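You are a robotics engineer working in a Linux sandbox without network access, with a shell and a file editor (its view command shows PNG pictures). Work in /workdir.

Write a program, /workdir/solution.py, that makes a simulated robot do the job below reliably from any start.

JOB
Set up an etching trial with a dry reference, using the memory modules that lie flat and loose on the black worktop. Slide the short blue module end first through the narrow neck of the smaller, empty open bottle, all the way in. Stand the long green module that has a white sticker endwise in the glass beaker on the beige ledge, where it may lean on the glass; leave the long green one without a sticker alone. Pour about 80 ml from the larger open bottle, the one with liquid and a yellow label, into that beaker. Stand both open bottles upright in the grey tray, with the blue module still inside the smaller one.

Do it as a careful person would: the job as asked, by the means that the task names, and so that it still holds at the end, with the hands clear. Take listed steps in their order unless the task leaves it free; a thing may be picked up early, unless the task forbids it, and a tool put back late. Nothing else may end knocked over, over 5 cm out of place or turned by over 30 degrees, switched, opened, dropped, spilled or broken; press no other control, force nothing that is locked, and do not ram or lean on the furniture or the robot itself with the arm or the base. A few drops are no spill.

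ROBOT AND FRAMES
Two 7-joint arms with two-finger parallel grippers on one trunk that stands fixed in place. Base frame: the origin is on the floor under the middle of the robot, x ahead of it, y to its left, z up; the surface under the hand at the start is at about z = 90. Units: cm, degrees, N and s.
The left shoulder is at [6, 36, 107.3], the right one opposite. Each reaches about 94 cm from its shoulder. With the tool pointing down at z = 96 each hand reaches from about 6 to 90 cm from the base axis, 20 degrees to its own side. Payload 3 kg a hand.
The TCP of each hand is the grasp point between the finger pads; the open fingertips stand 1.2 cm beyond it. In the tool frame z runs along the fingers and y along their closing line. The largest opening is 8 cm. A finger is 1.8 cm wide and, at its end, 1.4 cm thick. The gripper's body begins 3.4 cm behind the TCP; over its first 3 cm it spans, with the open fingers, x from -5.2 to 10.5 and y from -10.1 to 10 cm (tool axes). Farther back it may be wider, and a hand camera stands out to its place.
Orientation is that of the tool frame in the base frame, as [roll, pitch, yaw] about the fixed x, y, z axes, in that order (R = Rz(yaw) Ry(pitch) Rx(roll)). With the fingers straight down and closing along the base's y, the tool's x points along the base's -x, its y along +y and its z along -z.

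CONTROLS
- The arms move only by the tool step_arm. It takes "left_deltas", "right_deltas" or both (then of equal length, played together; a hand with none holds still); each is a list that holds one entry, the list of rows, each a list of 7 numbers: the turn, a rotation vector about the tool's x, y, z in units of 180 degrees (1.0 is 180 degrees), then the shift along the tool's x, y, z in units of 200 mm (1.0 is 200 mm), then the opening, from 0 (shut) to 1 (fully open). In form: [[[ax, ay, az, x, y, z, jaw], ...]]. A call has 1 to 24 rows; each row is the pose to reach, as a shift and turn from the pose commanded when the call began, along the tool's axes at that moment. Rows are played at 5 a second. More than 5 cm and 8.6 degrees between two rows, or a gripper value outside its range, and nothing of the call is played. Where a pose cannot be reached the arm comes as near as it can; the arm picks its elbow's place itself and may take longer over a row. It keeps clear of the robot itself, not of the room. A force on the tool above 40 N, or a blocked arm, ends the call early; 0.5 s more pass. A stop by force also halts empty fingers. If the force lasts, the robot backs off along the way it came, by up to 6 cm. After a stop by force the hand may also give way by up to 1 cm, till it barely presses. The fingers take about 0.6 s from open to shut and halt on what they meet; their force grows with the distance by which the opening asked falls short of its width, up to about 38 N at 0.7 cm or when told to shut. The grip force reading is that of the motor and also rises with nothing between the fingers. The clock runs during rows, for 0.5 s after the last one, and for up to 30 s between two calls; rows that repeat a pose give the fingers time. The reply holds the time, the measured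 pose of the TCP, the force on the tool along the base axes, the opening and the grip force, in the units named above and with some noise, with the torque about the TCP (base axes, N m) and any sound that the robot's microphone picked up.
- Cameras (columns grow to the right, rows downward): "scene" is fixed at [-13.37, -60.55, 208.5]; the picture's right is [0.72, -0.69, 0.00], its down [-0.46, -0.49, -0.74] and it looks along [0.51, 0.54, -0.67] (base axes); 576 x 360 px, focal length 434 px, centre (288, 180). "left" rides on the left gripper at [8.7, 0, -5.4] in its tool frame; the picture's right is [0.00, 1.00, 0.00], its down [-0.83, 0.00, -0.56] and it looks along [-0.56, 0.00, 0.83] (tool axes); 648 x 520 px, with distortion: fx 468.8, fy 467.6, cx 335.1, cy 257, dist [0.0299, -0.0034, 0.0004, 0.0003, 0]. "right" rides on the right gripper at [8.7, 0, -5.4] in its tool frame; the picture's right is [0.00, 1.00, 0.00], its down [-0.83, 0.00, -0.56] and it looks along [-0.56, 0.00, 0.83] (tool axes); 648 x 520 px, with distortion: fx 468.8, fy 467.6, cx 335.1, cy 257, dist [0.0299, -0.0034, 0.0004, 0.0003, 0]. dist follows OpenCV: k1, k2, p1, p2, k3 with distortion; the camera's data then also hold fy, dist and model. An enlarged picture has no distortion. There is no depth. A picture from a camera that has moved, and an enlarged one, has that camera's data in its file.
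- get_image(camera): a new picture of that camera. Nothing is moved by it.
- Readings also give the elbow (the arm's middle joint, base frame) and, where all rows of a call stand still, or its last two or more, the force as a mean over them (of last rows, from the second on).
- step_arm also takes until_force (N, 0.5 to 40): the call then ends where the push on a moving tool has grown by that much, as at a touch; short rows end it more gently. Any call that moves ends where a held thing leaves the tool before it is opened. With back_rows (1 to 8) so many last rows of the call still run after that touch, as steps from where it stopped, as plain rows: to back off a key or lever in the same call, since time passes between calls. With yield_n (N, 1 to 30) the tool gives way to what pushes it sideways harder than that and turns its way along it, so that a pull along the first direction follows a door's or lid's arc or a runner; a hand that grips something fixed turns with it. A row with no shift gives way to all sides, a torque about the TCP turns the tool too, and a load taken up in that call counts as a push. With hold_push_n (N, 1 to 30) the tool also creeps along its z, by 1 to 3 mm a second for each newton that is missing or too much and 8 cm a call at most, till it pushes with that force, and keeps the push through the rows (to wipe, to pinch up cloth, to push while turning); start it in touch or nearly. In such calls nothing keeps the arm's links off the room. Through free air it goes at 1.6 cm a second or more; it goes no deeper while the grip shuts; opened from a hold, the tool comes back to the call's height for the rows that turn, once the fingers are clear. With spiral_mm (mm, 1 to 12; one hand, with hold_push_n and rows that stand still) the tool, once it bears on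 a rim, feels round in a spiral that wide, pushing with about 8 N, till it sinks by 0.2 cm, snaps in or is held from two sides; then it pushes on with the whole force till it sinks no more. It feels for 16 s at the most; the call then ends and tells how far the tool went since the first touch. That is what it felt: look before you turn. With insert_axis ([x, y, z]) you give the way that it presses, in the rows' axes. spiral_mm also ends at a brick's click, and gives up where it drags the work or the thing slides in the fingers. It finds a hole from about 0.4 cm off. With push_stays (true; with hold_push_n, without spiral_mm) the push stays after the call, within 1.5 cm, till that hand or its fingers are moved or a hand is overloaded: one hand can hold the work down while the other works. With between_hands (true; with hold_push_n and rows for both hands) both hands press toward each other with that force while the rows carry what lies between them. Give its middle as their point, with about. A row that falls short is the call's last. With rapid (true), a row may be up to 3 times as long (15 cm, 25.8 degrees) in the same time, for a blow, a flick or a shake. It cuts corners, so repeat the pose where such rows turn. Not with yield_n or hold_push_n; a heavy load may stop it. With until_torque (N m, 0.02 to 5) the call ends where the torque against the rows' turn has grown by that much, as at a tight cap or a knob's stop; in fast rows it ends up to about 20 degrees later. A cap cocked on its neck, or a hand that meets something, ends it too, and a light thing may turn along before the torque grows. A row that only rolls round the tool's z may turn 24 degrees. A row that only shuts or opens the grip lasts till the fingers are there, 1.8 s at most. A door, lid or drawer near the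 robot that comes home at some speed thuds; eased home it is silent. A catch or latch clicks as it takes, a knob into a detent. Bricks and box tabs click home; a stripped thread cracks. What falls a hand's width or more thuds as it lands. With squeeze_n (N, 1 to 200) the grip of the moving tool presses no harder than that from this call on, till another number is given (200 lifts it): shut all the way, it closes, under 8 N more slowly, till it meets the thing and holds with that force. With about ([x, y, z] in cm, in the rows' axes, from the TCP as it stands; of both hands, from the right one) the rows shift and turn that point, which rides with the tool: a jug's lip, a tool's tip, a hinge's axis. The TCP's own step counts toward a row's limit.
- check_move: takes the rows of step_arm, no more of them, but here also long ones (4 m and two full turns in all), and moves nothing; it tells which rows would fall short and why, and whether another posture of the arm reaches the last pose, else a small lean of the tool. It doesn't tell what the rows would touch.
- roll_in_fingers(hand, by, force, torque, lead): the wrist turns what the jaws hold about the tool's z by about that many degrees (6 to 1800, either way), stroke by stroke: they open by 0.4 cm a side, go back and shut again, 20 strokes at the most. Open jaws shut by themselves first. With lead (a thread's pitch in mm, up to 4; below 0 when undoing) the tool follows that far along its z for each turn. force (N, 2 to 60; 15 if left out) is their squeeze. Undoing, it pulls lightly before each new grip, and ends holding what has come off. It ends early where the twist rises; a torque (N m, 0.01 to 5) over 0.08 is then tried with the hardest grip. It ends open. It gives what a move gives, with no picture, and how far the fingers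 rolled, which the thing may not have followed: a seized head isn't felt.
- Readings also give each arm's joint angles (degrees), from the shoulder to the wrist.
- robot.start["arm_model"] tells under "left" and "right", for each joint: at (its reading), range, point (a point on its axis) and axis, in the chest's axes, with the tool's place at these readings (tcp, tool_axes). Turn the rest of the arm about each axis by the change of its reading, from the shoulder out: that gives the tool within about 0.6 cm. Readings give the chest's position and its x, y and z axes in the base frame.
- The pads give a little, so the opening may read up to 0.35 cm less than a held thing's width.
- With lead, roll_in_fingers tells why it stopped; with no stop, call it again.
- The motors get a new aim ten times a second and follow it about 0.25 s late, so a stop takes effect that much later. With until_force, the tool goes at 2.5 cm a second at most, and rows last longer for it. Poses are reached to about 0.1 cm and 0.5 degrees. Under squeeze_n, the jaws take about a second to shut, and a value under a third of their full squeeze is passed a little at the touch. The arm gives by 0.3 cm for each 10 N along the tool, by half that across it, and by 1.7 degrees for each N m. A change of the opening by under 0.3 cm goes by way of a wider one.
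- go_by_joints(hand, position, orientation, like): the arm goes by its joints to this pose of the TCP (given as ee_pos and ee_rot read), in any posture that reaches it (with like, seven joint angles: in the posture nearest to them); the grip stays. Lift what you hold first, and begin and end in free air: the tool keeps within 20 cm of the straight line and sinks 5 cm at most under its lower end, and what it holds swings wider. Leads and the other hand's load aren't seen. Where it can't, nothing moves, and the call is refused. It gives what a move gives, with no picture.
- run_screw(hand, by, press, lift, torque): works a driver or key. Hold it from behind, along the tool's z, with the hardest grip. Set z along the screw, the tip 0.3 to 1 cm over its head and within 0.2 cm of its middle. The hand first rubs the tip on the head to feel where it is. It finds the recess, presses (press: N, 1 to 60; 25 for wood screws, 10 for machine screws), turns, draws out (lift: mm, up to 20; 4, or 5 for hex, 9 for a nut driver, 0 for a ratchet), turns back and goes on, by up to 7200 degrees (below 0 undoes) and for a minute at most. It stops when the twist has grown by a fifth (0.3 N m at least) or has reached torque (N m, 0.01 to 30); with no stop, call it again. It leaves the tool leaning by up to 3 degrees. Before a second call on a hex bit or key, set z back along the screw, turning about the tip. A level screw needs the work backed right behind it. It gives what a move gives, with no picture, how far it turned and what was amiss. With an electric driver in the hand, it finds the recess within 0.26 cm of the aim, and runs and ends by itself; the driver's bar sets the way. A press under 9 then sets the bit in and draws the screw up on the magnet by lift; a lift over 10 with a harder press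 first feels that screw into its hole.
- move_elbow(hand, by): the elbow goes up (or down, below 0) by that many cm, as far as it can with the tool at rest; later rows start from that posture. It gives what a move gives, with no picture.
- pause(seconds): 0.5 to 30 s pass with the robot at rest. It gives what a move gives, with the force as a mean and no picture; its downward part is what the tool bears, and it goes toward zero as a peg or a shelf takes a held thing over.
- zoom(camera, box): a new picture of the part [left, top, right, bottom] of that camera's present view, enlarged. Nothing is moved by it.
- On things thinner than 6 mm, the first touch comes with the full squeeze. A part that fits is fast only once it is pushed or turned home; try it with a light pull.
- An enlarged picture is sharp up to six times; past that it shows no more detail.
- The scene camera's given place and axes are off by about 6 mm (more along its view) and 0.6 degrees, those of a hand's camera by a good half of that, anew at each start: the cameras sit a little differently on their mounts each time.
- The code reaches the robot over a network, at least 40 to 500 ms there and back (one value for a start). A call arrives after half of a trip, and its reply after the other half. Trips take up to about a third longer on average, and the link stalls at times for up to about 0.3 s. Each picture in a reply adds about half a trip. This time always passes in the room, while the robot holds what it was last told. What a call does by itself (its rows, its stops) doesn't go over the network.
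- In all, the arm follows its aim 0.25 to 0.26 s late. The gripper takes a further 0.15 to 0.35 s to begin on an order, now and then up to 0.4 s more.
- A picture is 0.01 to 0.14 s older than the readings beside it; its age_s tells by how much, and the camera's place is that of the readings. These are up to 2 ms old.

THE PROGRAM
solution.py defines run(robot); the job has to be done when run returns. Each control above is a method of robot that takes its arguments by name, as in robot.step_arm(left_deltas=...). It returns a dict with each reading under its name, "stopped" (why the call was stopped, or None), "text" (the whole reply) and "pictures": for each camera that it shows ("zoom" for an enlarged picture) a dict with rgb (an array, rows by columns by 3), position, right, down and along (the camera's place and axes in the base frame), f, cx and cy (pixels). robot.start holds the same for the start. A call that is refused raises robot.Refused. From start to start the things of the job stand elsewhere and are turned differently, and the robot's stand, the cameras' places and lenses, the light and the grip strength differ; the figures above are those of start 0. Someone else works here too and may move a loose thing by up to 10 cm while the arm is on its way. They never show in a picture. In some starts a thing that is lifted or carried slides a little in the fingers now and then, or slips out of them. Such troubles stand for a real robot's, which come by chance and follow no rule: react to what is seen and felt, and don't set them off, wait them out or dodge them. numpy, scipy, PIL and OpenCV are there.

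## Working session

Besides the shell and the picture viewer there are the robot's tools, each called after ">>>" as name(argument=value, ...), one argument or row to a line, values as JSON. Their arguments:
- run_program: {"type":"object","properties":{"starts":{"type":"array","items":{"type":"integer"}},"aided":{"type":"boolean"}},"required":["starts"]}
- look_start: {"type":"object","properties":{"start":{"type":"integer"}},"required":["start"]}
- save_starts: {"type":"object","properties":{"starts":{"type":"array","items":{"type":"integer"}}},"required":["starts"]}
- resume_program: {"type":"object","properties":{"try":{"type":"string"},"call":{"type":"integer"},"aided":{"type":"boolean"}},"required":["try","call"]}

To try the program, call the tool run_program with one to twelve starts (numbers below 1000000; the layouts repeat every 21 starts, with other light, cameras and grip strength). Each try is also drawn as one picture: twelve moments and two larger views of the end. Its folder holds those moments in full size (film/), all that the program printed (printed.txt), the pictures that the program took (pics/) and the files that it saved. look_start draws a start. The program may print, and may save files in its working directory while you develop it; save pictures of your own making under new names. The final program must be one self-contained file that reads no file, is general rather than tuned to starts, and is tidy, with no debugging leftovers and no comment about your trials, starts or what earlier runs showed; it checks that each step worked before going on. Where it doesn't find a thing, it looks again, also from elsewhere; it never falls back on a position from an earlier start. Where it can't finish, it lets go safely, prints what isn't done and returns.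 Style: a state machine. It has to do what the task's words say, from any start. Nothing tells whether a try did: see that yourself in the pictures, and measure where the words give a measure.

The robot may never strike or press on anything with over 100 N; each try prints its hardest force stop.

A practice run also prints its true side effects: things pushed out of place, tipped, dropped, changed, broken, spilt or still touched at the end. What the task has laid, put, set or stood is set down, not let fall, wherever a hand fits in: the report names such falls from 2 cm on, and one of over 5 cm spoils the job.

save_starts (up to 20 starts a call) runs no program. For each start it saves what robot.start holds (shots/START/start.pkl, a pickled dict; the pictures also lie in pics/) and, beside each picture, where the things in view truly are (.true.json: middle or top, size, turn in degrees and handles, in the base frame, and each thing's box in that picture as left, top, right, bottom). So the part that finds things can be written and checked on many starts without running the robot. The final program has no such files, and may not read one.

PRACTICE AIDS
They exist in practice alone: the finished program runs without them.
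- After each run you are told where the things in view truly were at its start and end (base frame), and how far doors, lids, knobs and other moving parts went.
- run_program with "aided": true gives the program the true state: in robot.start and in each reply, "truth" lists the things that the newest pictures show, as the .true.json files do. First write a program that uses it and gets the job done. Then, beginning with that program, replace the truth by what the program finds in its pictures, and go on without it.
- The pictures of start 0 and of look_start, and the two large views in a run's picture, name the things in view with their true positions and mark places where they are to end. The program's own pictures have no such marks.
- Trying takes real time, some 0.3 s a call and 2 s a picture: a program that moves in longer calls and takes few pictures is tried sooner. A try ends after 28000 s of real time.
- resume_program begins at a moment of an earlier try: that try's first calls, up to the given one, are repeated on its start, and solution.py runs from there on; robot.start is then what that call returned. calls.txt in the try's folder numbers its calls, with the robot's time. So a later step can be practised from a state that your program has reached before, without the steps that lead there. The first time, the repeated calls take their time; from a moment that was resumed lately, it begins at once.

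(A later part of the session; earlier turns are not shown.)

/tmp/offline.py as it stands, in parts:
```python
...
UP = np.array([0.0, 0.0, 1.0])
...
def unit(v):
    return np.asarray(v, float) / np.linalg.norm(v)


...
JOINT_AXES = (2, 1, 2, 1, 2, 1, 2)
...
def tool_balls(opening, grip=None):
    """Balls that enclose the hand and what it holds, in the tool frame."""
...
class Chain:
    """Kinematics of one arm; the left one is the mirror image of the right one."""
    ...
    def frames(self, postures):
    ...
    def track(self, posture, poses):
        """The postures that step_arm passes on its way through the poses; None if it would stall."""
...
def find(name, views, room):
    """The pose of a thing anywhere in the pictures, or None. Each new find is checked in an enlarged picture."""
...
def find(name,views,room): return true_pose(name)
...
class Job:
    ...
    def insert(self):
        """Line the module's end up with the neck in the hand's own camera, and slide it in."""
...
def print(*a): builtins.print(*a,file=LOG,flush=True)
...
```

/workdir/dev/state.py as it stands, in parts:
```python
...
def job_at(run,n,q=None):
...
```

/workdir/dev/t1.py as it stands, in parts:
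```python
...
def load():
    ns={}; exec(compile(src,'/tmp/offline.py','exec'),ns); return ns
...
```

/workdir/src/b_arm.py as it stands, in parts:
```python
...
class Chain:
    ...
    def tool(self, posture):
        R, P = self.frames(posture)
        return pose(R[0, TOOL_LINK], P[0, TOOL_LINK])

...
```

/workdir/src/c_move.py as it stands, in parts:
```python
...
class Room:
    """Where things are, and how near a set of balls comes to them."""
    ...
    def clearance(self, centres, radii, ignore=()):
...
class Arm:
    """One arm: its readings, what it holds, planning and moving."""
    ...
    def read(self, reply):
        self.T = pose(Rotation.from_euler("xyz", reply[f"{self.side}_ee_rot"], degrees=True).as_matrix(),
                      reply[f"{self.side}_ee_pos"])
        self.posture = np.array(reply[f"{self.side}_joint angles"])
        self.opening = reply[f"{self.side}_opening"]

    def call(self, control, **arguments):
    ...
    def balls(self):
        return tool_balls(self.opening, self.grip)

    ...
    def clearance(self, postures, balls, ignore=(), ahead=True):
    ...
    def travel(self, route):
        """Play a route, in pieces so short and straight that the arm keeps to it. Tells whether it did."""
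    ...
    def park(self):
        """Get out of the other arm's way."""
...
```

```bash
cd /workdir && cat dev/ev.py dev/state.py; grep -E '^  (156|163) ' runs/018_start108/log.txt; sed -n '150,166p' runs/018_start108/calls.txt | cut -c1-260; ls runs/018_start108/film
```

```text
import sys,glob,pickle,json,time; sys.path.insert(0,'/workdir/dev')
src=''.join(open('/workdir/'+f).read() for f in 'src/a_core.py src/b_arm.py src/c_move.py src/d_eye.py'.split())
open('/tmp/eye_all.py','w').write(src); exec(compile(src,'/tmp/eye_all.py','exec'))
from data import pic,num
from mont import mont
np.set_printoptions(precision=2, suppress=True, linewidth=200)
NAMES=dict(blue='laptop memory module',green='memory module',sample='sample bottle',etchant='etchant bottle',beaker='lab beaker',tray="laptop tray",plain="plain")
def given(p): return pose(Rotation.from_matrix(np.column_stack([p[a] for a in ("right","down","along")])).as_matrix(),p["position"])
def draw(view,pats,scale=1,crop=None):
    im=cv2.resize(view.rgb[...,::-1],None,fx=scale,fy=scale,interpolation=cv2.INTER_CUBIC); allp=[]
    for pat,T in pats:
        uv=(view.project(apply(T,pat.points))+.5)*scale; allp.append(uv)
        for u in uv: cv2.circle(im,(int(u[0]*16-8),int(u[1]*16-8)),16,(0,0,255),-1,cv2.LINE_AA,4)
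    if crop:
        c=np.vstack(allp).mean(0).astype(int); im=cv2.getRectSubPix(im,(crop,crop),(float(c[0]),float(c[1])))
    return im
import re,os
_cal={}
def mount_error(p):
    run=re.search(r'runs/([^/]+)',p['file']).group(1); side=side_of(p); key=(run.split('_')[1],side)
    if key not in _cal:
        if 'mount' in p and np.abs(p['mount']-np.eye(4)).max()>0: return p['mount']
        n=key[0][5:]; f=f'/workdir/shots/{n}/start.pkl'
        v=View(pickle.load(open(f,'rb'))['pictures'][side],np.eye(4)); P=finger_pattern()
        m=max((fit(P,pose(position=(0,0,z)),v,[.3,.3,.5,.35,.35,.35],(.7,.4,.2,.1,.06)) for z in (-1,-.5,0,.5,1)),key=lambda m:m.score)
        _cal[key]=inverse(m.pose)
    return _cal[key]
def side_of(p): return p.get('side') or min(p['T'],key=lambda s:np.linalg.norm(p['T'][s][:3,3]-p['position']))
_start=pickle.load(open('/workdir/shots/0/start.pkl','rb'))
class FA:
    def __init__(s,p,side):
        s.T=p['T'][side]; s.opening=p['opening'] if side==side_of(p) else 8; s.chain=Chain(_start,side); s.side=side
        s.posture=p['q'][side] if 'q' in p else np.array([0,0,0,10,0,0,0.]); g=p.get('grips',{}).get(side); s.grip=g and Grip(*g)
    def balls(s): return tool_balls(s.opening,s.grip)
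def arm_of(p):
    side=side_of(p); a=FA(p,side); a.other=FA(p,'left' if side=='right' else 'right'); return a
def view(p,own=True): return View(p,given(p)@mount_error(p),hiding_balls(arm_of(p)))
def true_pose(p,name):
    t=p['truth'][NAMES[name]]; c=np.array(t['centre'],float)
    if name in GLASS:
        b=heading(t['yaw'])*0
        if name=='beaker': c=c-heading(t['yaw'])*(-0.13)*0
        return pose(position=[c[0],c[1],t['foot_top_z'][0]])
    if name=='tray': return pose(spin(UP,t['yaw']),[c[0],c[1],TABLE])
    return pose(spin(UP,t['yaw']+(180 if name in("green","plain") else 0)),c)
def true_corner(p): return np.array(p['truth']['column stand']['centre'][:2])-[98.9,21.9]+[63.2,-43.5]
"""Restore a Job from a logged picture, on the kinematic fake."""
import sys,pickle,glob; sys.path.insert(0,'/workdir/dev')
import numpy as np
from t1 import load
from fake import Fake
def job_at(run,n,q=None):
    p=pickle.load(open(glob.glob(f'/workdir/runs/{run}/v/{n:03d}_*.pkl')[0],'rb'))
    ns=load(); f=Fake(ns,int(run.split('start')[1])%21)
    spy=ns['SPY']=ns['Spy'](f); job=ns['JOB']=ns['Job'](spy)
    f.q={h:np.array(v,float) for h,v in {**p['q'],**(q or {})}.items()}
    job.room.corner=p['corner']; job.room.things=dict(p['things']); job.oriented=True
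    job.todo=list(ns['STEPS'][5-p['left']:])
    for a in job.arms:
        g=p['grips'][a.side]; a.grip=g and ns['Grip'](*g); a.lens=True
        if g: f.open[a.side]=p['opening'] if p['side']==a.side else 3; a.asked_opening=0
        a.read(f.reply())
    ns['find']=lambda name,views,room: room.things.get(name)
    ns['find_near']=lambda name,view,room: room.things[name]
    return ns,job
  156 go_b r  t 493.7 STOP stopped (right hand): the force on the tool passed its limit at 40 N (the readings are from after the stop); the commanded pose is now the measured one [39.74, -38.72, 125.92] F [-1.6, 0.2, 0.1] open 4.65 q [-117, 28, 140, 110, -31, 128, 25] 
  163 go_b r  t 504.9 STOP stopped (right hand): the force on the tool passed its limit at 40 N (the readings are from after the stop); the commanded pose is now the measured one [31.59, -42.19, 125.88] F [-0.2, -0.4, 0.1] open 4.65 q [-97, 18, 112, 116, -29, 163, -3] 
150 483.1 s go_by_joints
151 485.2 s go_by_joints
152 487.4 s go_by_joints
153 487.5 s get_image
154 489.7 s zoom
155 492.1 s go_by_joints
156 493.7 s go_by_joints
157 495.3 s go_by_joints
158 496.8 s go_by_joints
159 496.9 s get_image
160 499.1 s zoom
161 499.5 s zoom
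162 502.7 s go_by_joints
163 504.9 s go_by_joints
164 509.0 s go_by_joints
165 510.3 s go_by_joints
166 511.3 s go_by_joints
00_0s.png
01_27s.png
02_52s.png
03_79s.png
04_106s.png
05_143s.png
06_176s.png
07_223s.png
08_365s.png
09_494s.png
10_626s.png
11_747s.png
```

View /workdir/runs/018_start108/film.png

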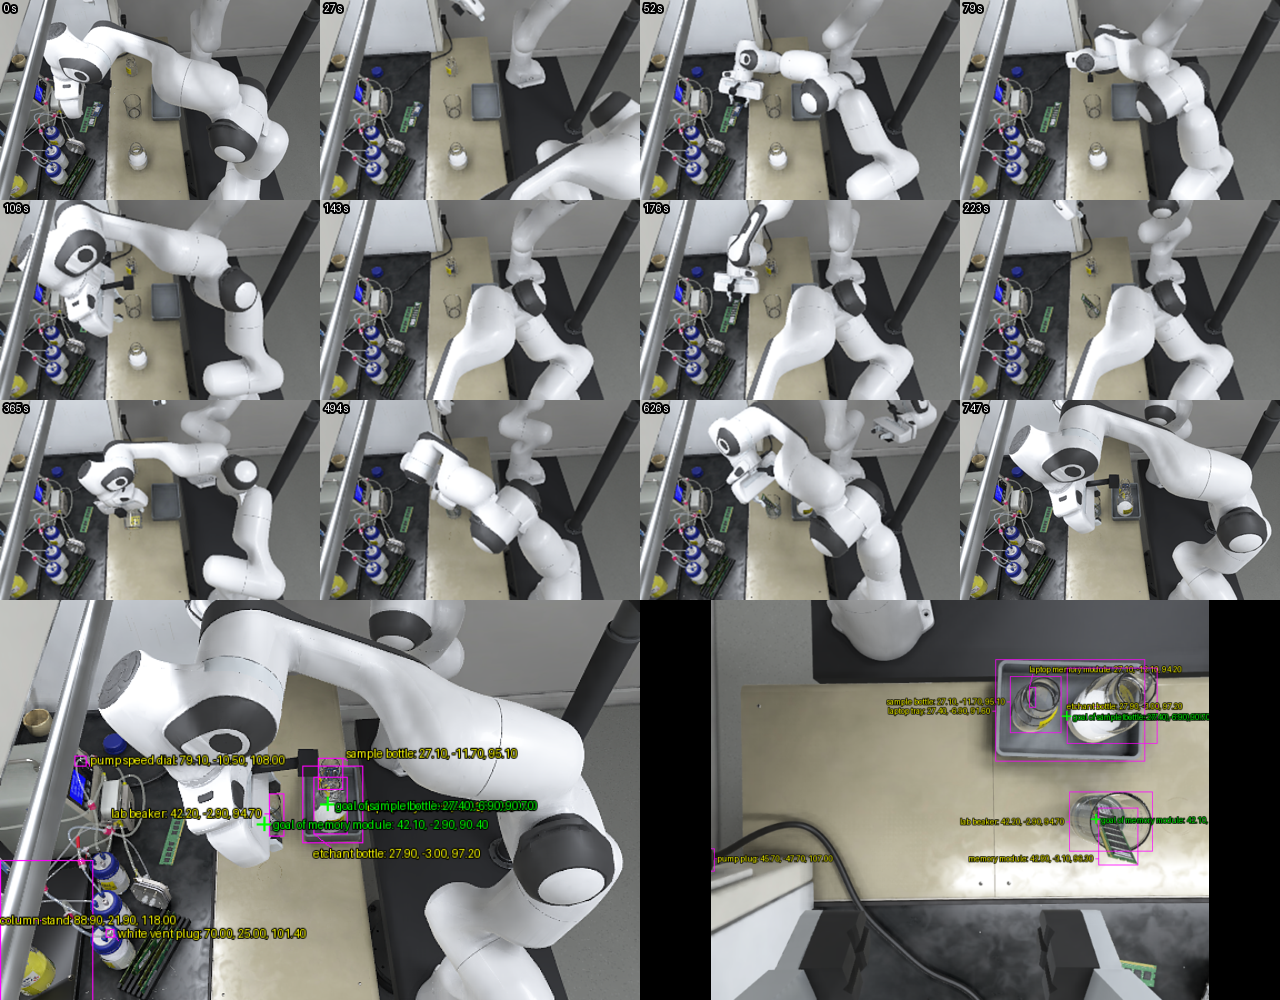

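```bash
cd /workdir && export OMP_NUM_THREADS=1; cat > /tmp/d2.py <<'E'
import sys; sys.path.insert(0,'/workdir/dev')
from state import *
ns,job=job_at('018_start108',153)
r=job.right; np.set_printoptions(precision=1,suppress=True,linewidth=200)
print('corner',job.room.corner, 'left q',job.left.posture)
for q in ([-118,38,151,115,-31,128,30],[-117,28,140,110,-31,128,25],[-113,42,142,121,-16,171,26],[-97,18,112,116,-29,163,-3]):
    q=np.array(q,float); c,rad=r.chain.balls(q,r.balls()); R,P=r.chain.frames(q)
    print(q,'elbow',P[0,3],'wrist',P[0,4],'tcp',P[0,6],'z',R[0,6][:,2],'y',R[0,6][:,1],'room',job.room.clearance(c,rad),'all',r.clearance(q[None],r.balls()))
    print('   maxx',(c[0,:,0]+rad).max(),'miny',(c[0,:,1]-rad).min())
r.park()
ns,job=job_at('018_start108',161); job.right.park()
E
timeout 300 python /tmp/d2.py | cut -c1-220
```

```text
corner [ 53.  -42.8] left q [ 14.6  27.7  32.2  91.7  17.  128.2  32.2]
[-118.   38.  151.  115.  -31.  128.   30.] elbow [  3.1 -50.  136.6] wrist [ 34.4 -30.7 150.4] tcp [ 35.3 -36.2 128.6] z [-0.3 -0.4 -0.9] y [-0.1  0.9 -0.4] room [6.1] all [6.1]
   maxx 48.16291699954568 miny -60.27460321256835
[-117.   28.  140.  110.  -31.  128.   25.] elbow [  6.5 -46.7 138.2] wrist [ 41.9 -32.3 147.4] tcp [ 39.6 -39.  126.1] z [-0.4 -0.4 -0.8] y [-0.   0.9 -0.5] room [-0.2] all [-0.2]
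   maxx 56.22909278512712 miny -57.421273920735764
[-113.   42.  142.  121.  -16.  171.   26.] elbow [  4.3 -53.  135.1] wrist [ 37.2 -34.1 145.3] tcp [ 21.3 -43.1 132.2] z [-0.8 -0.5 -0.2] y [-0.5  0.8 -0.3] room [6.7] all [6.7]
   maxx 46.70944105880677 miny -63.14632926148456
[-97.  18. 112. 116. -29. 163.  -3.] elbow [ 12.8 -43.7 138.3] wrist [ 49.9 -31.6 133.8] tcp [ 31.6 -42.  125.7] z [-0.9 -0.4  0. ] y [-0.4  0.9 -0.1] room [-1.7] all [-1.7]
   maxx 59.321146503053946 miny -54.8114484780365
  1 go_b r  t 2  [21.69, -35.8, 134.84] F [0, 0, 0] open 8.0 q [-87, 48, 153, 114, -20, 165, 25] 
  2 go_b r  t 4  [23.42, -50.23, 131.06] F [0, 0, 0] open 8.0 q [-115, 66, 142, 110, -17, 150, 42] 
  3 go_b r  t 6  [33.0, -68.17, 127.3] F [0, 0, 0] open 8.0 q [-130, 67, 133, 108, -50, 119, 43] 
  1 go_b r  t 2  [23.57, -36.83, 134.39] F [0, 0, 0] open 8.0 q [-97, 49, 146, 109, -10, 157, 34] 
  2 go_b r  t 4  [12.13, -56.85, 132.42] F [0, 0, 0] open 8.0 q [-121, 78, 138, 107, 10, 163, 55] 
  3 go_b r  t 6  [33.0, -68.17, 127.3] F [0, 0, 0] open 8.0 q [-130, 67, 133, 108, -50, 119, 43] 
```

View /workdir/runs/018_start108/film/09_494s.png

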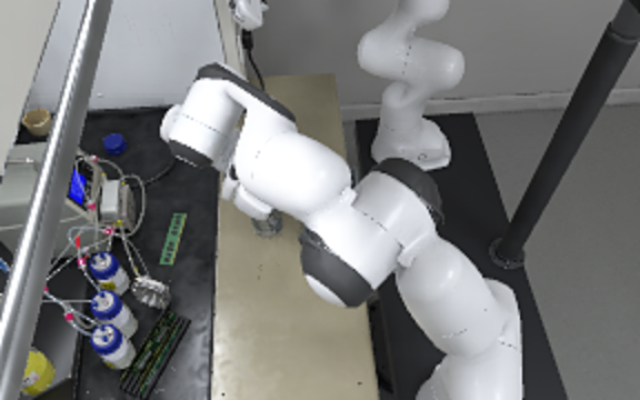

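```bash
cd /workdir && export OMP_NUM_THREADS=1; cat > /tmp/d3.py <<'E'
import sys,re,glob; sys.path.insert(0,'/workdir/dev')
from ev import *
import ev
np.set_printoptions(precision=0,suppress=True,linewidth=200)
ch={s[0]:Chain(ev._start,s) for s in('left','right')}
seen=set(); ok=[]
for f in sorted(glob.glob('runs/01[58]_start*/log.txt')):
    L=open(f).read().split('\n'); q={'l':None,'r':None}
    for i,l in enumerate(L):
        m=re.match(r'  (\d+) (go_b|step) ([lr]) .* q (\[.*?\])',l)
        if m:
            side=m.group(3); prev=q[side]; q[side]=np.array(eval(m.group(4)),float)
            if m.group(2)=='go_b' and 'POSTURE' not in L[i+1]: ok.append((side,q[side]))
        if 'POSTURE' in l:
            a,b=[np.array(x.split(),float) for x in re.findall(r'\[(.*?)\]',l)]
            if tuple(b) in seen or abs(b[1])<5: continue
            seen.add(tuple(b)); Pa=ch[side].frames(a)[1][0]; Pb=ch[side].frames(b)[1][0]; o='l' if side=='r' else 'r'
            tb=tool_balls(8); c,r=ch[side].balls(b,tb); c2,r2=ch[o].balls(q[o],tb)
            d=(cdist(c[0],c2[0])-r[:,None]-r2).min(); n=len(ch[side].ball_links)
            own=(cdist(c[0,n:],c[0,:7])-r[n:,None]-r[:7]).min()
            print(f[5:17],side,'want',b,'elbow',Pb[3],'wrist',Pb[4],'tcp',Pb[6],'| got',a,'elbow',Pa[3],'other %.1f own %.1f'%(d,own))
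print(len(ok))
E=np.array([ch[s].frames(q)[1][0,3]*(1,1 if s=='l' else -1,1) for s,q in ok]); Q=np.array([q for s,q in ok])
print('elbow range',E.min(0),E.max(0))
for (s,q),e in sorted(zip(ok,E),key=lambda t:-abs(t[0][1][2]))[:60:2]: print(s,q,e)
E
timeout 300 python /tmp/d3.py | cut -c1-260
```

```text
018_start106 l want [-34.  67. 126.  75. -26. 141.  88.] elbow [ 32.  46. 124.] wrist [ 55.  27. 150.] tcp [ 44.  18. 133.] | got [-51.  40. 107.  78. -10. 132.  60.] elbow [ 24.  45. 133.] other 23.2 own 27.6
018_start106 l want [-26.  76. 127.  82. -23. 146.  87.] elbow [ 35.  43. 120.] wrist [ 55.  20. 145.] tcp [ 40.  16. 129.] | got [-47.  41. 106.  86. -10. 135.  49.] elbow [ 25.  44. 133.] other 19.3 own 25.2
018_start106 l want [-37.  56. 115.  80. -21. 135.  62.] elbow [ 30.  45. 128.] wrist [ 53.  20. 149.] tcp [ 42.  14. 130.] | got [-46.  38. 104.  81. -11. 131.  45.] elbow [ 24.  43. 133.] other 18.6 own 29.4
018_start108 r want [-100.   76.  138.  147.   31.  115.  -41.] elbow [  6. -66. 121.] wrist [ 30. -38. 134.] tcp [ 12. -26. 127.] | got [-140.   51.  157.  142.   37.  138.  -75.] elbow [ -7. -51. 133.] other 14.9 own 9.2
018_start112 l want [  69.   45. -105.   63.   36.  152.  -23.] elbow [ 21.  19. 131.] wrist [ 53.  19. 154.] tcp [ 48.  23. 133.] | got [ 73.  28. -89.  66.  26. 144.  -7.] elbow [ 18.  24. 135.] other 12.7 own 28.3
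018_start115 l want [  64.   49. -110.   65.   33.  152.  -35.] elbow [ 23.  20. 130.] wrist [ 54.  23. 154.] tcp [ 48.  28. 133.] | got [ 71.  23. -84.  69.  18. 141.  -9.] elbow [ 18.  26. 136.] other 15.2 own 27.8
018_start125 l want [-34.  67. 126.  76. -25. 140.  88.] elbow [ 32.  46. 124.] wrist [ 55.  26. 150.] tcp [ 43.  18. 133.] | got [-53.  38. 107.  79.  -7. 131.  59.] elbow [ 23.  45. 134.] other 23.3 own 27.7
018_start125 l want [-41.  56. 114.  79. -19. 138.  76.] elbow [ 29.  46. 128.] wrist [ 54.  24. 149.] tcp [ 43.  18. 130.] | got [-50.  37. 103.  80.  -9. 133.  58.] elbow [ 23.  44. 134.] other 22.8 own 27.9
1134
elbow range [-14.   7. 119.] [ 35.  63. 140.]
r [-118.   38.  151.  115.  -31.  128.   30.] [  3.  50. 137.]
r [-134.   73.  148.  140.    4.   96.    7.] [-10.  59. 123.]
r [-130.   73.  146.  144.   12.  100.    2.] [ -9.  61. 123.]
r [-135.   59.  145.  121.  -20.  126.  -42.] [ -7.  56. 129.]
r [-116.   18.  144.   94.    5.  125.   35.] [  9.  41. 139.]
r [-124.   68.  143.  119.    8.  115.  -34.] [ -5.  61. 125.]
r [ -41.   33. -142.  154.  -32.  126.  -27.] [ 12.  48. 137.]
r [-113.   30.  141.  107.  -18.  132.   34.] [  7.  47. 138.]
r [-111.   20.  141.   94.    4.  125.   37.] [  9.  42. 139.]
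r [-117.   28.  140.  110.  -31.  128.   25.] [  7.  47. 138.]
r [-123.   67.  140.  138.  -19.   90.  -57.] [ -4.  61. 125.]
r [-112.   29.  138.  110.   -3.  124.  -26.] [  7.  47. 138.]
r [-114.   25.  134.  118.    3.  145.   22.] [  8.  46. 138.]
r [-133.   64.  133.  108.  -48.  116.  -49.] [ -7.  59. 126.]
l [  48.   50. -132.  110.   36.  105.  -40.] [ 24.  25. 132.]
r [-112.   41.  132.  135.   -6.   96.  -60.] [  5.  54. 135.]
r [-109.   24.  126.  128.    5.   96.  -62.] [ 10.  46. 138.]
r [-154.   47.  114.   82.  -22.   58.   21.] [ -9.  52. 131.]
r [ -22.   21. -113.  119.  -21.   93.  -35.] [ 11.  46. 138.]
r [-97.  18. 112. 116. -29. 163.  -3.] [ 13.  44. 138.]
l [  88.   37. -110.   78.   27.  145.  -18.] [ 14.  20. 134.]
l [-47.  49. 110.  83. -15. 132.  72.] [ 27.  47. 130.]
l [  66.   45. -106.   66.   32.  150.  -31.] [ 22.  20. 131.]
l [  86.   37. -105.  131.   65.  132.   25.] [ 15.  19. 134.]
l [  65.   44. -104.   64.   31.  150.  -29.] [ 22.  21. 131.]
l [-40.  34. 103.  88.  11. 119.  54.] [ 24.  40. 135.]
r [ 95.  64. -97. 105.  16.  79.  86.] [ 12.   7. 122.]
r [ 95.  64. -96. 105.  15.  79.  87.] [ 12.   7. 122.]
r [-67.  18.  95. 104. -15. 142. -94.] [ 17.  41. 138.]
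l [-24.  47.  94.  76. -14. 138.  68.] [ 30.  38. 129.]
```

```bash
cd /workdir && cat src/a_core.py src/b_arm.py src/c_move.py > solution.py && cat >> solution.py <<'E'

def run(robot):
    np.set_printoptions(precision=0,suppress=True,linewidth=200)
    room=Room(); L,R=[Arm(robot,s,room) for s in('left','right')]; L.other,R.other=R,L
    t=robot.start['truth']; t=t['things'] if isinstance(t,dict) else t
    c=[x for x in t if x['name']=='column stand'][0]['centre']; room.corner=np.array(c[:2])-[98.9,21.9]+[63.2,-43.5]
    def go(arm,q,tag=''):
        q=np.array(q,float); T=arm.chain.tool(q)
        try:
            r=arm.call("go_by_joints",hand=arm.side,position=T[:3,3].tolist(),like=q.tolist(),orientation=Rotation.from_matrix(T[:3,:3]).as_euler("xyz",degrees=True).tolist())
            d=np.abs(arm.posture-q).max()
            print(tag,arm.side[0],'want',q,'OK' if d<3 else 'got %s'%arm.posture,r['clock'],r['stopped'] or '', r['text'].split('\n')[0][:200] if d>3 else '')
        except Trouble as e: print(tag,arm.side[0],q,e)
    def to(arm,q):
        route=arm.route(np.array(q,float)); print('travel',route is not None and arm.travel(route),arm.posture)
    to(L,[-50,37,103,80,-9,133,58])
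    go(L,[-41,56,114,79,-19,138,76],'a')
    for d in (15,30,60):
        to(L,[-50-d,37,103,80,-9,133,58])
        go(L,[-41-d,56,114,79,-19,138,76],'b%d'%d)
        go(L,[-34-d,67,126,76,-25,140,88],'b%d'%d)
    to(R,[-150,38,151,115,-31,128,30])
    go(R,[-152,58,158,136,-67,131,25],'c')
    to(R,[-135,60,145,121,-20,126,0])
    go(R,[-100,76,138,147,31,115,-41],'d')
    to(R,[-118,38,151,115,-31,128,30])
    go(R,[-120,58,158,136,-67,131,25],'e')
E
```

```text
(no output)
```

>>> run_program(
  starts=[125],
  aided=true,
)

```text
start 125: the program ran to its end; ended at 37 s after 23 calls; force stops 1, the hardest at 58 N; side effects: none; picture: runs/019_start125/film.png
truly, at the start (base frame, cm): laptop memory module middle [58.6, -10.7, 90.5], turned 72.0 degrees; sample bottle top [42.4, -30.0, 90.4], turned 13.0 degrees; column stand middle [88.9, 16.9, 118.0], turned -90.0 degrees; memory module middle [60.1, -9.0, 90.2], turned -99.0 degrees; beaker top [45.8, 8.9, 90.4], turned 147.0 degrees; etchant bottle middle [27.1, 28.7, 96.8], turned 129.0 degrees; lab beaker middle [45.9, 8.8, 94.7], turned 147.0 degrees; laptop tray middle [29.5, -1.7, 91.6], turned -98.0 degrees; sample bottle middle [42.4, -30.0, 94.7], turned 13.0 degrees; luer collar middle [74.6, 19.6, 108.0], turned -150.0 degrees; luer socket middle [75.1, 18.7, 108.1], turned -150.0 degrees; bluish PTFE tubing middle [71.9, 21.5, 105.7]; thin PTFE tubing middle [79.6, 11.3, 116.0]; thin PTFE tubing middle [83.8, 17.1, 117.0]; bluish PTFE tubing middle [72.9, 11.7, 105.7]; white vent plug middle [70.8, 14.8, 103.4], turned -90.0 degrees
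truly, at the end (base frame, cm): column stand middle [88.9, 16.9, 118.0], turned -90.0 degrees; memory module middle [60.1, -9.0, 90.2], turned -99.0 degrees; beaker top [45.8, 8.9, 90.4], turned 147.0 degrees; etchant bottle middle [27.1, 28.7, 96.8], turned 129.0 degrees; lab beaker middle [45.9, 8.8, 94.7], turned 147.0 degrees; laptop tray middle [29.5, -1.7, 91.6], turned -98.0 degrees; pump plug middle [45.7, -52.7, 107.0], turned -90.0 degrees
truly, parts that move: pump speed dial turns from 0 (shut) to 270 (open) degrees: 129.6 at the start, 129.6 to 129.6 on the way, 129.6 at the end; pump power switch turns from -14 (shut) to 14 (open) degrees: 14 at the start, 14 to 14 on the way, 14 at the end; max key slides from 0 (shut) to 2 (open) mm: -0 at the start, -0 to -0 on the way, -0 at the end
travel True [-51.  34. 102.  80.  -8. 132.  55.]
a l want [-41.  56. 114.  79. -19. 138.  76.] got [-51.  34. 101.  80.  -8. 133.  55.] 6.1  clock: 6.1
travel True [-66.  35. 102.  80.  -8. 133.  56.]
b15 l want [-56.  56. 114.  79. -19. 138.  76.] got [-61.  46. 108.  80. -14. 135.  66.] 8.5  clock: 8.5
b15 l want [-49.  67. 126.  76. -25. 140.  88.] got [-72.  28. 102.  79.  -2. 131.  49.] 9.8  clock: 9.8
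travel True [-81.  35. 102.  80.  -8. 133.  56.]
b30 l want [-71.  56. 114.  79. -19. 138.  76.] got [-75.  49. 110.  80. -16. 136.  69.] 12.3  clock: 12.3
b30 l want [-64.  67. 126.  76. -25. 140.  88.] got [-78.  46. 112.  78. -12. 133.  66.] 13.2  clock: 13.2
travel True [-111.   35.  102.   80.   -8.  133.   56.]
b60 l want [-101.   56.  114.   79.  -19.  138.   76.] got [-107.   44.  107.   80.  -13.  135.   64.] 17.2  clock: 17.2
b60 l want [-94.  67. 126.  76. -25. 140.  88.] got [-111.   42.  109.   79.  -10.  132.   62.] 18.1  clock: 18.1
  POSTURE [  6.   1.   5. 102.  -3. 101.   5.] [-20.   1.  31. 102.  -3. 101.   5.]
travel False [  6.   1.   5. 102.  -3. 101.   5.]
c r want [-152.   58.  158.  136.  -67.  131.   25.] got [-70.  27.  86. 109. -33. 130.  51.] 23.5 stopped (right hand): the force on the tool passed its limit at 58 N (the readings are from after the stop); the commanded pose is now the measured one clock: 23.5
travel True [-132.   62.  144.  121.  -21.  127.    2.]
d r want [-100.   76.  138.  147.   31.  115.  -41.] got [-140.   51.  157.  142.   37.  138.  -74.] 31.3  clock: 31.3
travel True [-118.   38.  151.  115.  -31.  128.   30.]
e r want [-120.   58.  158.  136.  -67.  131.   25.] OK 37.1
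```

```bash
cd /workdir && export OMP_NUM_THREADS=1; cat > /tmp/d4.py <<'E'
import sys,re,glob; sys.path.insert(0,'/workdir/dev')
from ev import *
import ev
np.set_printoptions(precision=0,suppress=True,linewidth=200)
ch={s[0]:Chain(ev._start,s) for s in('left','right')}
seen=set(); ok=[]; bad=[]
for f in sorted(glob.glob('runs/01[58]_start*/log.txt')):
    L=open(f).read().split('\n'); q={'l':None,'r':None}
    for i,l in enumerate(L):
        m=re.match(r'  (\d+) (go_b|step) ([lr]) .*? (\[[-\d., ]*\]) F .* q (\[.*?\])',l)
        if m:
            side=m.group(3); q[side]=np.array(eval(m.group(5)),float)
            if m.group(2)=='go_b' and 'POSTURE' not in L[i+1]: ok.append((side,q[side]))
        if 'POSTURE' in l:
            a,b=[np.array(x.split(),float) for x in re.findall(r'\[(.*?)\]',l)]
            if tuple(b) in seen or abs(b[1])<5: continue
            seen.add(tuple(b)); bad.append((side,b,a))
def feat(s,q):
    c=ch[s]; R,P=c.frames(q); j=R[0,range(7),:,JOINT_AXES]*c.signs[:,None]
    J=np.hstack([np.cross(j,P[0,6]-P[0])/100,j]).T; sv=np.linalg.svd(J)
    sw=unit(P[0,4]-P[0,0]); e=P[0,3]-P[0,0]; e=unit(e-e@sw*sw); up=unit(UP-UP@sw*sw)
    return sv[1][-1], np.prod(sv[1]), np.degrees(np.arctan2(np.cross(up,e)@sw,up@e))*(1 if s=='l' else -1), P[0,3,2]-(P[0,4,2]+P[0,0,2])/2
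F=np.array([feat(s,q) for s,q in ok]); print(np.percentile(F,[0,1,5,50,95,99,100],axis=0).round(3).tolist())
for s,b,a in bad: print(s,b,np.round(feat(s,b),3).tolist(),'got',np.round(feat(s,a),3).tolist())
print()
for i in np.argsort(-np.abs(F[:,2]))[:25]: print(*ok[i],F[i].round(3).tolist())
E
timeout 300 python /tmp/d4.py | cut -c1-260; python - <<'E'
import pickle
s=pickle.load(open('/workdir/shots/0/start.pkl','rb')); print(s['arm_model']['left']['range'], s['arm_model']['right']['range'])
E
```

```text
[[0.016, 0.007, -101.473, -5.402], [0.052, 0.021, -82.406, -3.127], [0.073, 0.029, -44.716, -0.458], [0.167, 0.078, -0.633, 9.706], [0.205, 0.093, 41.209, 20.077], [0.22, 0.096, 64.71, 22.769], [0.225, 0.114, 167.603, 24.765]]
l [-34.  67. 126.  75. -26. 141.  88.] [0.116, 0.054, -101.442, -4.55] got [0.099, 0.043, -58.119, 3.362]
l [-26.  76. 127.  82. -23. 146.  87.] [0.133, 0.058, -107.326, -6.171] got [0.113, 0.046, -55.624, 5.142]
l [-37.  56. 115.  80. -21. 135.  62.] [0.12, 0.055, -79.799, -0.229] got [0.1, 0.043, -53.285, 4.759]
r [-100.   76.  138.  147.   31.  115.  -41.] [0.215, 0.057, -75.884, 0.114] got [0.199, 0.051, -31.133, 10.036]
l [  69.   45. -105.   63.   36.  152.  -23.] [0.078, 0.028, 69.939, 0.377] got [0.064, 0.024, 41.679, 3.824]
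l [  64.   49. -110.   65.   33.  152.  -35.] [0.085, 0.031, 76.384, -0.387] got [0.062, 0.023, 33.09, 5.169]
l [-34.  67. 126.  76. -25. 140.  88.] [0.118, 0.055, -100.975, -4.513] got [0.097, 0.042, -55.156, 3.864]
l [-41.  56. 114.  79. -19. 138.  76.] [0.118, 0.052, -79.637, -0.177] got [0.097, 0.041, -52.121, 4.807]

r [-12. -39.   1.  66.  18.  85.  62.] [0.096, 0.056, 167.603, -4.104]
r [  8. -49.   8.  76.   2. 118.   2.] [0.118, 0.06, 139.307, -5.402]
r [  7. -25.   2.  44. -27.  46.  66.] [0.045, 0.017, 137.866, -3.432]
r [-53. -42. -27.  64.  70. 114.  44.] [0.095, 0.053, -101.473, -4.019]
l [ 39. -44. -14.  76.   1.  74. -28.] [0.115, 0.072, -98.558, -3.959]
r [-127.   70.  134.  107.  -52.  122.    0.] [0.189, 0.088, -93.441, -4.105]
l [   2.   73.  105.   65.  -53.   94. -189.] [0.099, 0.087, -91.934, -1.7]
l [ 57. -36. -18.  64.  39.  85.  42.] [0.09, 0.052, -87.918, -3.356]
r [-12. -44. -31.  74.   7.  78.  92.] [0.106, 0.068, -87.547, -3.15]
r [-15. -44. -13.  80.  -5.  67.  68.] [0.125, 0.077, -85.986, -3.476]
r [ 31. -49. -34.  83.   3.  87. -36.] [0.126, 0.079, -85.872, -2.884]
r [-124.   68.  143.  119.    8.  115.  -34.] [0.199, 0.081, -85.472, -2.807]
r [-118.   70.  141.  124.  -37.  124.    4.] [0.213, 0.075, -84.149, -2.39]
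r [-133.   64.  133.  108.  -48.  116.  -49.] [0.187, 0.088, -83.915, -1.639]
l [  0. -48.  12.  88.  34. 128.  22.] [0.15, 0.066, 83.632, -3.48]
r [ 24. -44. -19.  80.   6.  91.  77.] [0.123, 0.074, -83.59, -3.194]
r [-47. -39.  31.  69.  59. 157.  27.] [0.097, 0.028, 81.249, -2.708]
r [-135.   62.  132.  109.  -46.  115.   40.] [0.187, 0.086, -80.003, -0.561]
r [-12. -43.   3.  79.  63. 128.  79.] [0.136, 0.062, 79.612, -3.576]
r [ -3. -41. -30.  76. -16.  43.  50.] [0.112, 0.062, -76.739, -2.276]
r [-134.   73.  148.  140.    4.   96.    7.] [0.222, 0.072, -75.057, -1.082]
l [ 16. -35. -36.  64.  70.  87.  27.] [0.087, 0.051, -75.022, -2.244]
r [-143.   60.  135.  116.  -10.   86.   10.] [0.188, 0.093, -73.031, 1.106]
r [  14.  -46.  -27.   89.  -16.   85. -130.] [0.142, 0.084, -72.549, -1.736]
r [-123.   65.  149.  127.  -17.  104.  -62.] [0.212, 0.082, -72.495, -0.468]
[[-164.0, 164.0], [-99.0, 99.0], [-164.0, 164.0], [6.0, 174.0], [-164.0, 164.0], [-33.0, 179.0], [-209.0, 119.0]] [[-164.0, 164.0], [-99.0, 99.0], [-164.0, 164.0], [6.0, 174.0], [-164.0, 164.0], [-33.0, 179.0], [-209.0, 119.0]]
```

```bash
cd /workdir && export OMP_NUM_THREADS=1; cat > /tmp/d5.py <<'E'
import sys,re,glob; sys.path.insert(0,'/workdir/dev')
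from ev import *
import ev
np.set_printoptions(precision=0,suppress=True,linewidth=200)
ch={s[0]:Chain(ev._start,s) for s in('left','right')}
allD=[]
for f in sorted(glob.glob('runs/01[58]_start*/log.txt')):
    L=open(f).read().split('\n'); q={'l':None,'r':None}
    for i,l in enumerate(L):
        m=re.match(r'  (\d+) (go_b|step) ([lr]) .*? (\[[-\d., ]*\]) F .* q (\[.*?\])',l)
        if m:
            side=m.group(3); prev=q[side]; q[side]=np.array(eval(m.group(5)),float)
            if q['l'] is None or q['r'] is None: continue
            tb=tool_balls(8); c,r=ch['l'].balls(q['l'],tb); c2,r2=ch['r'].balls(q['r'],tb); D=cdist(c[0],c2[0])-r[:,None]-r2; a,b=np.unravel_index(D.argmin(),D.shape)
            if 'short' in l: print(f[5:17],m.group(1),side,'d %.1f'%D.min(),'balls',a,b,q['l'],q['r'],l[l.find("['"):][:260])
            elif m.group(2)=='step':
                allD.append(D.min())
                T=ch[side].tool(q[side]); p=ch[side].track(prev,[T]) if prev is not None else None
                if p is not None:
                    e=np.linalg.norm(ch[side].frames(p[-1])[1][0,3]-ch[side].frames(q[side])[1][0,3])
                    if e>5: print('    swing',f[5:17],m.group(1),side,'%.0f cm'%e,prev,'->',q[side],'pred',p[-1],'d %.1f'%D.min())
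print(np.sort(allD)[:30].round(1).tolist(),len(allD))
E
timeout 300 python /tmp/d5.py | cut -c1-400
```

```text
018_start106 203 l d 0.4 balls 20 36 [ 35.  21.  34.  95. -12.  68.  11.] [  56.  -30.  -11.  114.   -8.   80. -128.] ['left hand out of reach, approached as far as the arm can: row 8 (row 8: the arm would meet the other arm; short by 1.3 cm and 0.0 degrees)']
018_start108 149 l d -1.0 balls 21 22 [ 15.  28.  32.  92.  17. 128.  32.] [-116.   28.  138.  135.    6.   71. -139.] ['left hand out of reach, approached as far as the arm can: row 6 (row 6: the arm would meet the other arm; short by 0.6 cm and 5.0 degrees)']
018_start108 176 l d -0.4 balls 20 42 [ 21.  33.  36.  85.   5. 135.  25.] [-109.   24.  126.  128.    5.   96.  -62.] ['left hand out of reach, approached as far as the arm can: row 7 (row 7: the arm would meet the other arm; short by 0.4 cm and 4.0 degrees)']
018_start112 203 l d -0.8 balls 18 36 [  79.   56.  -67.   52.   50.   94. -148.] [  20.   -5.   14.   91.    2.   78. -140.] ['left hand out of reach, approached as far as the arm can: row 10 (row 10: the arm would meet the other arm; short by 1.4 cm and 0.0 degrees)']
018_start112 239 l d -1.0 balls 20 36 [ 33.  18.  19.  97.  -6.  66. -66.] [  26.   -5.    8.   91.    2.   78. -140.] ['left hand out of reach, approached as far as the arm can: row 7 (row 7: the arm would meet the other arm; short by 1.2 cm and 0.0 degrees)']
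[-0.5, 0.5, 2.4, 3.2, 3.7, 4.1, 4.1, 4.2, 4.3, 4.3, 4.7, 4.8, 5.0, 5.4, 5.6, 5.6, 5.6, 5.7, 5.8, 5.8, 5.8, 5.9, 6.0, 6.0, 6.1, 6.1, 6.1, 6.2, 6.2, 6.2] 649
```

```bash
cd /workdir && awk '/^  19[0-9] /{f=1} f' runs/018_start106/log.txt | cut -c1-200 | grep -v -E '^  (still|find)' | head -80
```

```text
  190 go_b l  t 567.1  [36.02, -23.41, 107.33] F [-0.7, -0.3, 0.2] open 8.02 q [36, 24, 33, 89, -14, 71, 12] 
  191 step l  t 569.1  [36.01, -23.63, 104.39] F [-0.9, 0.3, -0.1] open 8.02 q [36, 25, 33, 92, -14, 66, 12] 
  192 get_image left
  near sample 0.85 [ 0.04 -0.12 -0.02]
  193 step l  t 571.4  [35.17, -21.92, 102.45] F [0.5, 0.7, 0.4] open 8.02 q [34, 23, 33, 99, -14, 63, 12] 
  194 get_image left
  near sample 0.80 [ 0.01  0.04 -0.04]
  195 step l {'until_force': 4} t 574.6  [35.03, -21.85, 98.31] F [0.0, -0.2, -0.8] open 8.02 q [35, 25, 32, 101, -16, 58, 13] 
  196 step l  t 576.7  [35.03, -21.86, 98.37] F [0.6, 1.0, 3.6] open 3.98 q [35, 25, 32, 102, -16, 58, 13] 
  197 step l  t 578.6  [35.08, -21.83, 100.28] F [0.3, -0.2, -1.8] open 3.98 q [35, 24, 33, 100, -15, 60, 13] 
== stow real 1453
  198 go_b r  t 594.9  [26.91, -57.7, 126.98] F [0.2, 1.1, -1.6] open 8.0 q [-7, -41, -19, 122, -22, 110, 36] 
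  199 go_b r  t 596.9  [38.91, -40.31, 139.8] F [0.6, -0.9, 0.4] open 8.0 q [22, -45, -11, 114, -20, 93, -14] 
  200 go_b r  t 599.0  [31.89, -19.61, 155.57] F [-0.6, -0.5, -0.6] open 8.0 q [49, -49, -3, 105, -18, 77, -64] 
  201 go_b r  t 601.4  [39.7, -8.13, 133.25] F [-0.1, 0.0, 0.1] open 8.0 q [56, -30, -11, 114, -8, 80, -128] 
  202 zoom right
  near tray 0.97 [-0.23 -0.3  -0.09]
  203 step l  t 604.7  [34.85, -22.15, 107.0] F [-0.1, 0.5, -0.8] open 3.98 q [35, 21, 34, 95, -12, 68, 11] ['left hand out of reach, approached as far as the arm can: row 8 (row 8: the arm would meet
STOW: the left arm fell short
== recover real 1570
== survey real 1570
  204 go_b r  t 607.4  [45.59, -8.99, 129.75] F [-0.7, 0.1, -0.4] open 8.0 q [43, -20, -8, 109, 1, 80, -137] 
  205 go_b r  t 608.7  [48.15, -13.12, 128.33] F [-0.7, 0.1, -0.1] open 8.0 q [29, -18, -5, 109, 12, 83, -146] 
  206 get_image right
== stow real 1586
STOW: the right arm finds no way to the side
== recover real 1605
== survey real 1605
  207 go_b r  t 630.5  [48.14, -13.1, 128.33] F [0.5, -1.2, 0.0] open 8.0 q [29, -18, -5, 109, 12, 83, -146] 
  208 get_image right
== stow real 1667
STOW: the right arm finds no way to the side
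== recover real 1689
== survey real 1689
  209 go_b r  t 654.6  [48.14, -13.11, 128.33] F [-0.4, 0.8, 0.4] open 8.0 q [29, -18, -5, 109, 12, 83, -146] 
  210 get_image right
== stow real 1758
STOW: the right arm finds no way to the side
== recover real 1780
== survey real 1780
  211 go_b r  t 677.6  [48.14, -13.1, 128.33] F [-0.2, 0.6, 0.4] open 8.0 q [29, -18, -5, 109, 12, 83, -146] 
  212 get_image right
== stow real 1856
STOW: the right arm finds no way to the side
== recover real 1877
== survey real 1877
  213 go_b r  t 700.6  [48.14, -13.1, 128.33] F [-0.3, 0.6, 1.2] open 8.0 q [29, -18, -5, 109, 12, 83, -146] 
  214 get_image right
== stow real 1948
  215 go_b r  t 707.8  [26.84, -3.03, 164.85] F [1.5, 0.5, 0.6] open 8.0 q [60, -37, 1, 96, -11, 52, -183] 
  216 go_b r  t 709.6  [36.39, -42.79, 172.64] F [-0.4, 0.9, 0.3] open 8.0 q [31, -40, -20, 79, -1, 67, -180] 
  217 go_b r  t 711.5  [37.18, -64.54, 151.12] F [0.8, 0.1, -0.5] open 8.0 q [0, -34, -29, 92, -4, 82, -170] 
  218 go_b r  t 713.2  [32.92, -68.14, 127.33] F [-0.2, 0.0, -0.3] open 8.0 q [-12, -28, -28, 113, -13, 92, -173] 
  219 go_b r  t 718.3  [30.62, -60.51, 149.28] F [0.0, -0.5, 0.0] open 8.0 q [-3, -32, -20, 85, -18, 109, -174] 
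  220 go_b r  t 720.8  [31.03, -27.75, 150.87] F [-0.7, -0.3, -0.8] open 8.0 q [18, -37, 8, 90, -18, 113, -161] 
  221 go_b r  t 722.5  [42.02, 0.52, 133.27] F [-0.6, -0.9, 0.4] open 8.0 q [30, -9, 16, 92, -4, 91, -134] 
  222 zoom right
  near tray 0.93 [-0.06 -0.01 -0.06]
  223 step l  t 727.2  [32.63, -14.68, 114.28] F [-0.1, 0.0, -2.1] open 3.98 q [29, 2, 34, 105, -2, 73, 8] 
  224 zoom right
  near tray 0.94 [-0.32 -0.15 -0.63]
  225 step l  t 732.4  [28.63, 0.19, 113.7] F [-0.3, -0.8, -1.2] open 3.98 q [28, -27, 25, 133, 12, 72, 0] 
  226 zoom right
  near tray 0.92 [-0.15 -0.02 -0.22]
  227 step l  t 737.5  [27.17, 4.97, 102.48] F [0.3, -0.7, -0.9] open 3.98 q [30, -30, 26, 153, 15, 56, -2] 
  228 zoom right
  near tray 0.93 [-0.05  0.01 -0.07]
  229 step l {'until_force': 4} t 741.5 STOP stopped in row 7 (left hand): the force on the tool changed by as much as was asked; the commanded pose now lies on the row's line, as far along as the too
STOW: the left arm stopped: stopped in row 7 (left hand): the force on the tool changed by as much as was asked; the commanded pose now lies on the row's line, as far along as the tool got
== recover real 2110
== give_up real 2110
  230 step l  t 743.5  [27.16, 4.95, 103.59] F [0.5, -0.6, -1.1] open 3.98 q [30, -31, 25, 152, 15, 58, -1] 
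  231 step l {'until_force': 4} t 746.1  [27.15, 4.91, 99.59] F [0.7, -0.8, -1.2] open 3.98 q [30, -27, 27, 155, 15, 50, -1] 
  232 step l {'until_force': 2.5} t 748.9 STOP stopped in row 10 (left hand): the force on the tool changed by as much as was asked; the commanded pose now lies on the row's line, as far along as the 
  233 step l  t 750.7  [27.17, 4.87, 98.79] F [-0.1, 0.3, -0.5] open 7.02 q [30, -26, 27, 156, 15, 49, -1] 
  234 step l  t 752.7  [27.14, 4.94, 102.72] F [-0.1, 1.2, -0.2] open 7.02 q [30, -30, 25, 153, 15, 56, -1] 
  235 step l  t 754.0  [27.09, 4.84, 107.4] F [0.0, -0.1, -0.1] open 7.02 q [30, -33, 24, 148, 14, 64, -1] 
Not done: the small bottle into the tray
END real 2148
```

```bash
cd /workdir && grep -n -B14 -A42 'STOW: the left arm stopped' runs/018_start105/log.txt | cut -c1-215
```

```text
242-  166 step l  t 506.4  [59.34, -23.63, 104.26] F [0.0, -0.4, 0.1] open 7.99 q [21, 45, 39, 72, -28, 52, -180] 
243-  167 get_image left
244-  near sample 0.88 [ 0.   -0.26 -0.04]
245-  168 step l  t 508.5  [60.06, -25.55, 102.41] F [0.3, -0.2, -0.7] open 7.99 q [25, 50, 38, 65, -29, 54, -180] 
246-  169 get_image left
247-  near sample 0.90 [ 0.05 -0.03  0.03]
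248-  170 step l {'until_force': 4} t 511.5  [60.18, -25.44, 98.31] F [0.8, 1.0, 0.1] open 7.99 q [24, 52, 37, 68, -30, 49, -179] 
249-  171 step l  t 513.4  [60.19, -25.42, 98.54] F [-1.2, 0.8, 2.9] open 4.05 q [24, 52, 37, 68, -30, 49, -179] 
250-  172 step l  t 515.2  [60.09, -25.52, 100.26] F [-0.5, -0.2, -0.5] open 4.05 q [25, 51, 37, 67, -30, 52, -179] 
251-== stow real 1371
252-  173 go_b r  t 518.4  [39.33, -42.66, 128.44] F [0.2, -0.4, 0.6] open 8.0 q [-14, -36, -1, 121, 5, 97, -103] 
253-  174 zoom right
254-  near tray 0.86 [ 0.07  0.03 -0.25]
255-  175 step l  t 522.5 STOP stopped in row 12 (left hand): the held thing left the tool; the commanded pose is now the measured one [50.12, -19.51, 102.24] F [-0.3, 0.0, 0.1] open 0.0 q [12, 29, 44, 102, -26, 40,
256:STOW: the left arm stopped: stopped in row 12 (left hand): the held thing left the tool; the commanded pose is now the measured one
257-== recover real 1394
258-  176 step l  t 524.4  [50.13, -19.52, 102.23] F [-0.2, 0.1, -0.2] open 8.0 q [12, 29, 44, 102, -26, 40, -173] 
259-  177 step l  t 525.8  [49.96, -19.54, 107.16] F [0.3, -0.4, 0.0] open 8.0 q [10, 26, 47, 99, -22, 45, -175] 
260-== survey real 1400
261-  178 go_b l  t 527.5  [53.82, 0.38, 123.18] F [0.2, 0.1, -0.6] open 8.0 q [10, -7, 29, 110, -16, 56, -167] 
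262-  179 go_b l  t 529.2  [44.86, 23.11, 138.68] F [-0.1, -0.1, -0.1] open 8.0 q [18, -40, 3, 121, -9, 67, -159] 
263-  180 go_b r  t 531.3  [44.9, -20.92, 138.76] F [1.2, -0.3, 0.9] open 8.0 q [30, -38, -2, 119, -18, 70, -149] 
264-  181 get_image left
265-  182 get_image right
266-  still tray 0.90 0.31
267-  still beaker 0.70 0.55
268-  still etchant 0.84 0.02
269-  still sample 0.71 3.88
270-  183 zoom right
271-  find sample 0.71 0.96 [ 53.42 -21.61]
272-== pick_bottle real 1427
273-  184 go_b l  t 537.5  [32.94, 68.23, 127.32] F [-0.5, 0.3, -0.1] open 8.0 q [-12, -28, -28, 113, -13, 92, -173] 
274-  185 go_b r  t 540.1  [43.84, -36.14, 134.82] F [-0.3, 0.3, -0.4] open 8.0 q [-1, -38, 0, 118, 1, 84, -127] 
275-  186 go_b r  t 542.5  [33.11, -68.11, 127.35] F [0.1, 0.2, -0.7] open 8.0 q [-30, -25, -15, 113, -6, 91, -89] 
276-  187 go_b l  t 554.0  [64.5, 32.79, 123.67] F [0.1, 0.0, -0.3] open 8.0 q [19, 4, -15, 89, -3, 85, -152] 
277-  188 go_b l  t 556.5  [51.5, -21.43, 107.38] F [0.5, -0.5, 0.0] open 8.0 q [60, 36, -13, 66, 8, 78, -132] 
278-  189 step l  t 558.4  [51.32, -21.73, 104.28] F [0.1, -0.1, -0.3] open 8.0 q [60, 37, -13, 70, 8, 74, -132] 
279-  190 get_image left
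280-  near sample 0.84 [-0.12  0.08  0.01]
281-  191 step l  t 560.4  [53.32, -21.5, 102.36] F [0.1, -0.7, 0.3] open 8.0 q [59, 40, -12, 67, 8, 73, -133] 
282-  192 get_image left
283-  near sample 0.77 [-0.03  0.01 -0.01]
284-  193 step l {'until_force': 4} t 563.1  [53.18, -21.42, 98.43] F [-0.3, 0.1, 0.4] open 8.0 q [58, 41, -12, 72, 8, 68, -133] 
285-  194 step l  t 565.1  [53.18, -21.5, 98.48] F [0.4, 0.0, -0.1] open 4.07 q [58, 41, -12, 71, 8, 68, -133] 
286-  195 step l  t 566.9  [53.19, -21.66, 100.25] F [-0.7, -0.1, -1.8] open 4.07 q [58, 41, -11, 69, 8, 71, -132] 
287-== stow real 1503
288-  196 go_b r  t 570.2  [39.39, -42.55, 128.22] F [0.5, -0.3, -0.3] open 8.0 q [-14, -36, 0, 121, 5, 96, -103] 
289-  197 zoom right
290-  near tray 0.89 [ 0.03  0.04 -0.07]
291-  198 step l  t 573.7  [47.52, -17.97, 103.99] F [-0.5, -1.0, -0.8] open 4.07 q [66, 26, -16, 88, 8, 67, -112] 
292-  199 zoom right
293-  near tray 0.89 [-0.01  0.08 -0.06]
294-  200 step l  t 577.3  [39.77, -13.7, 103.22] F [0.1, -0.3, -1.5] open 4.07 q [72, 12, -18, 110, 4, 59, -82] 
295-  201 zoom right
296-  near tray 0.90 [ 0.    0.07 -0.06]
297-  202 step l {'until_force': 4} t 580.4  [39.92, -13.62, 99.46] F [0.3, 0.1, -1.5] open 4.07 q [74, 14, -20, 113, 6, 53, -82] 
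298-  203 step l {'until_force': 2.5} t 582.4 STOP stopped in row 7 (left hand): the force on the tool changed by as much as was asked; the commanded pose now lies on the row's line, as far along as the tool got [40
```

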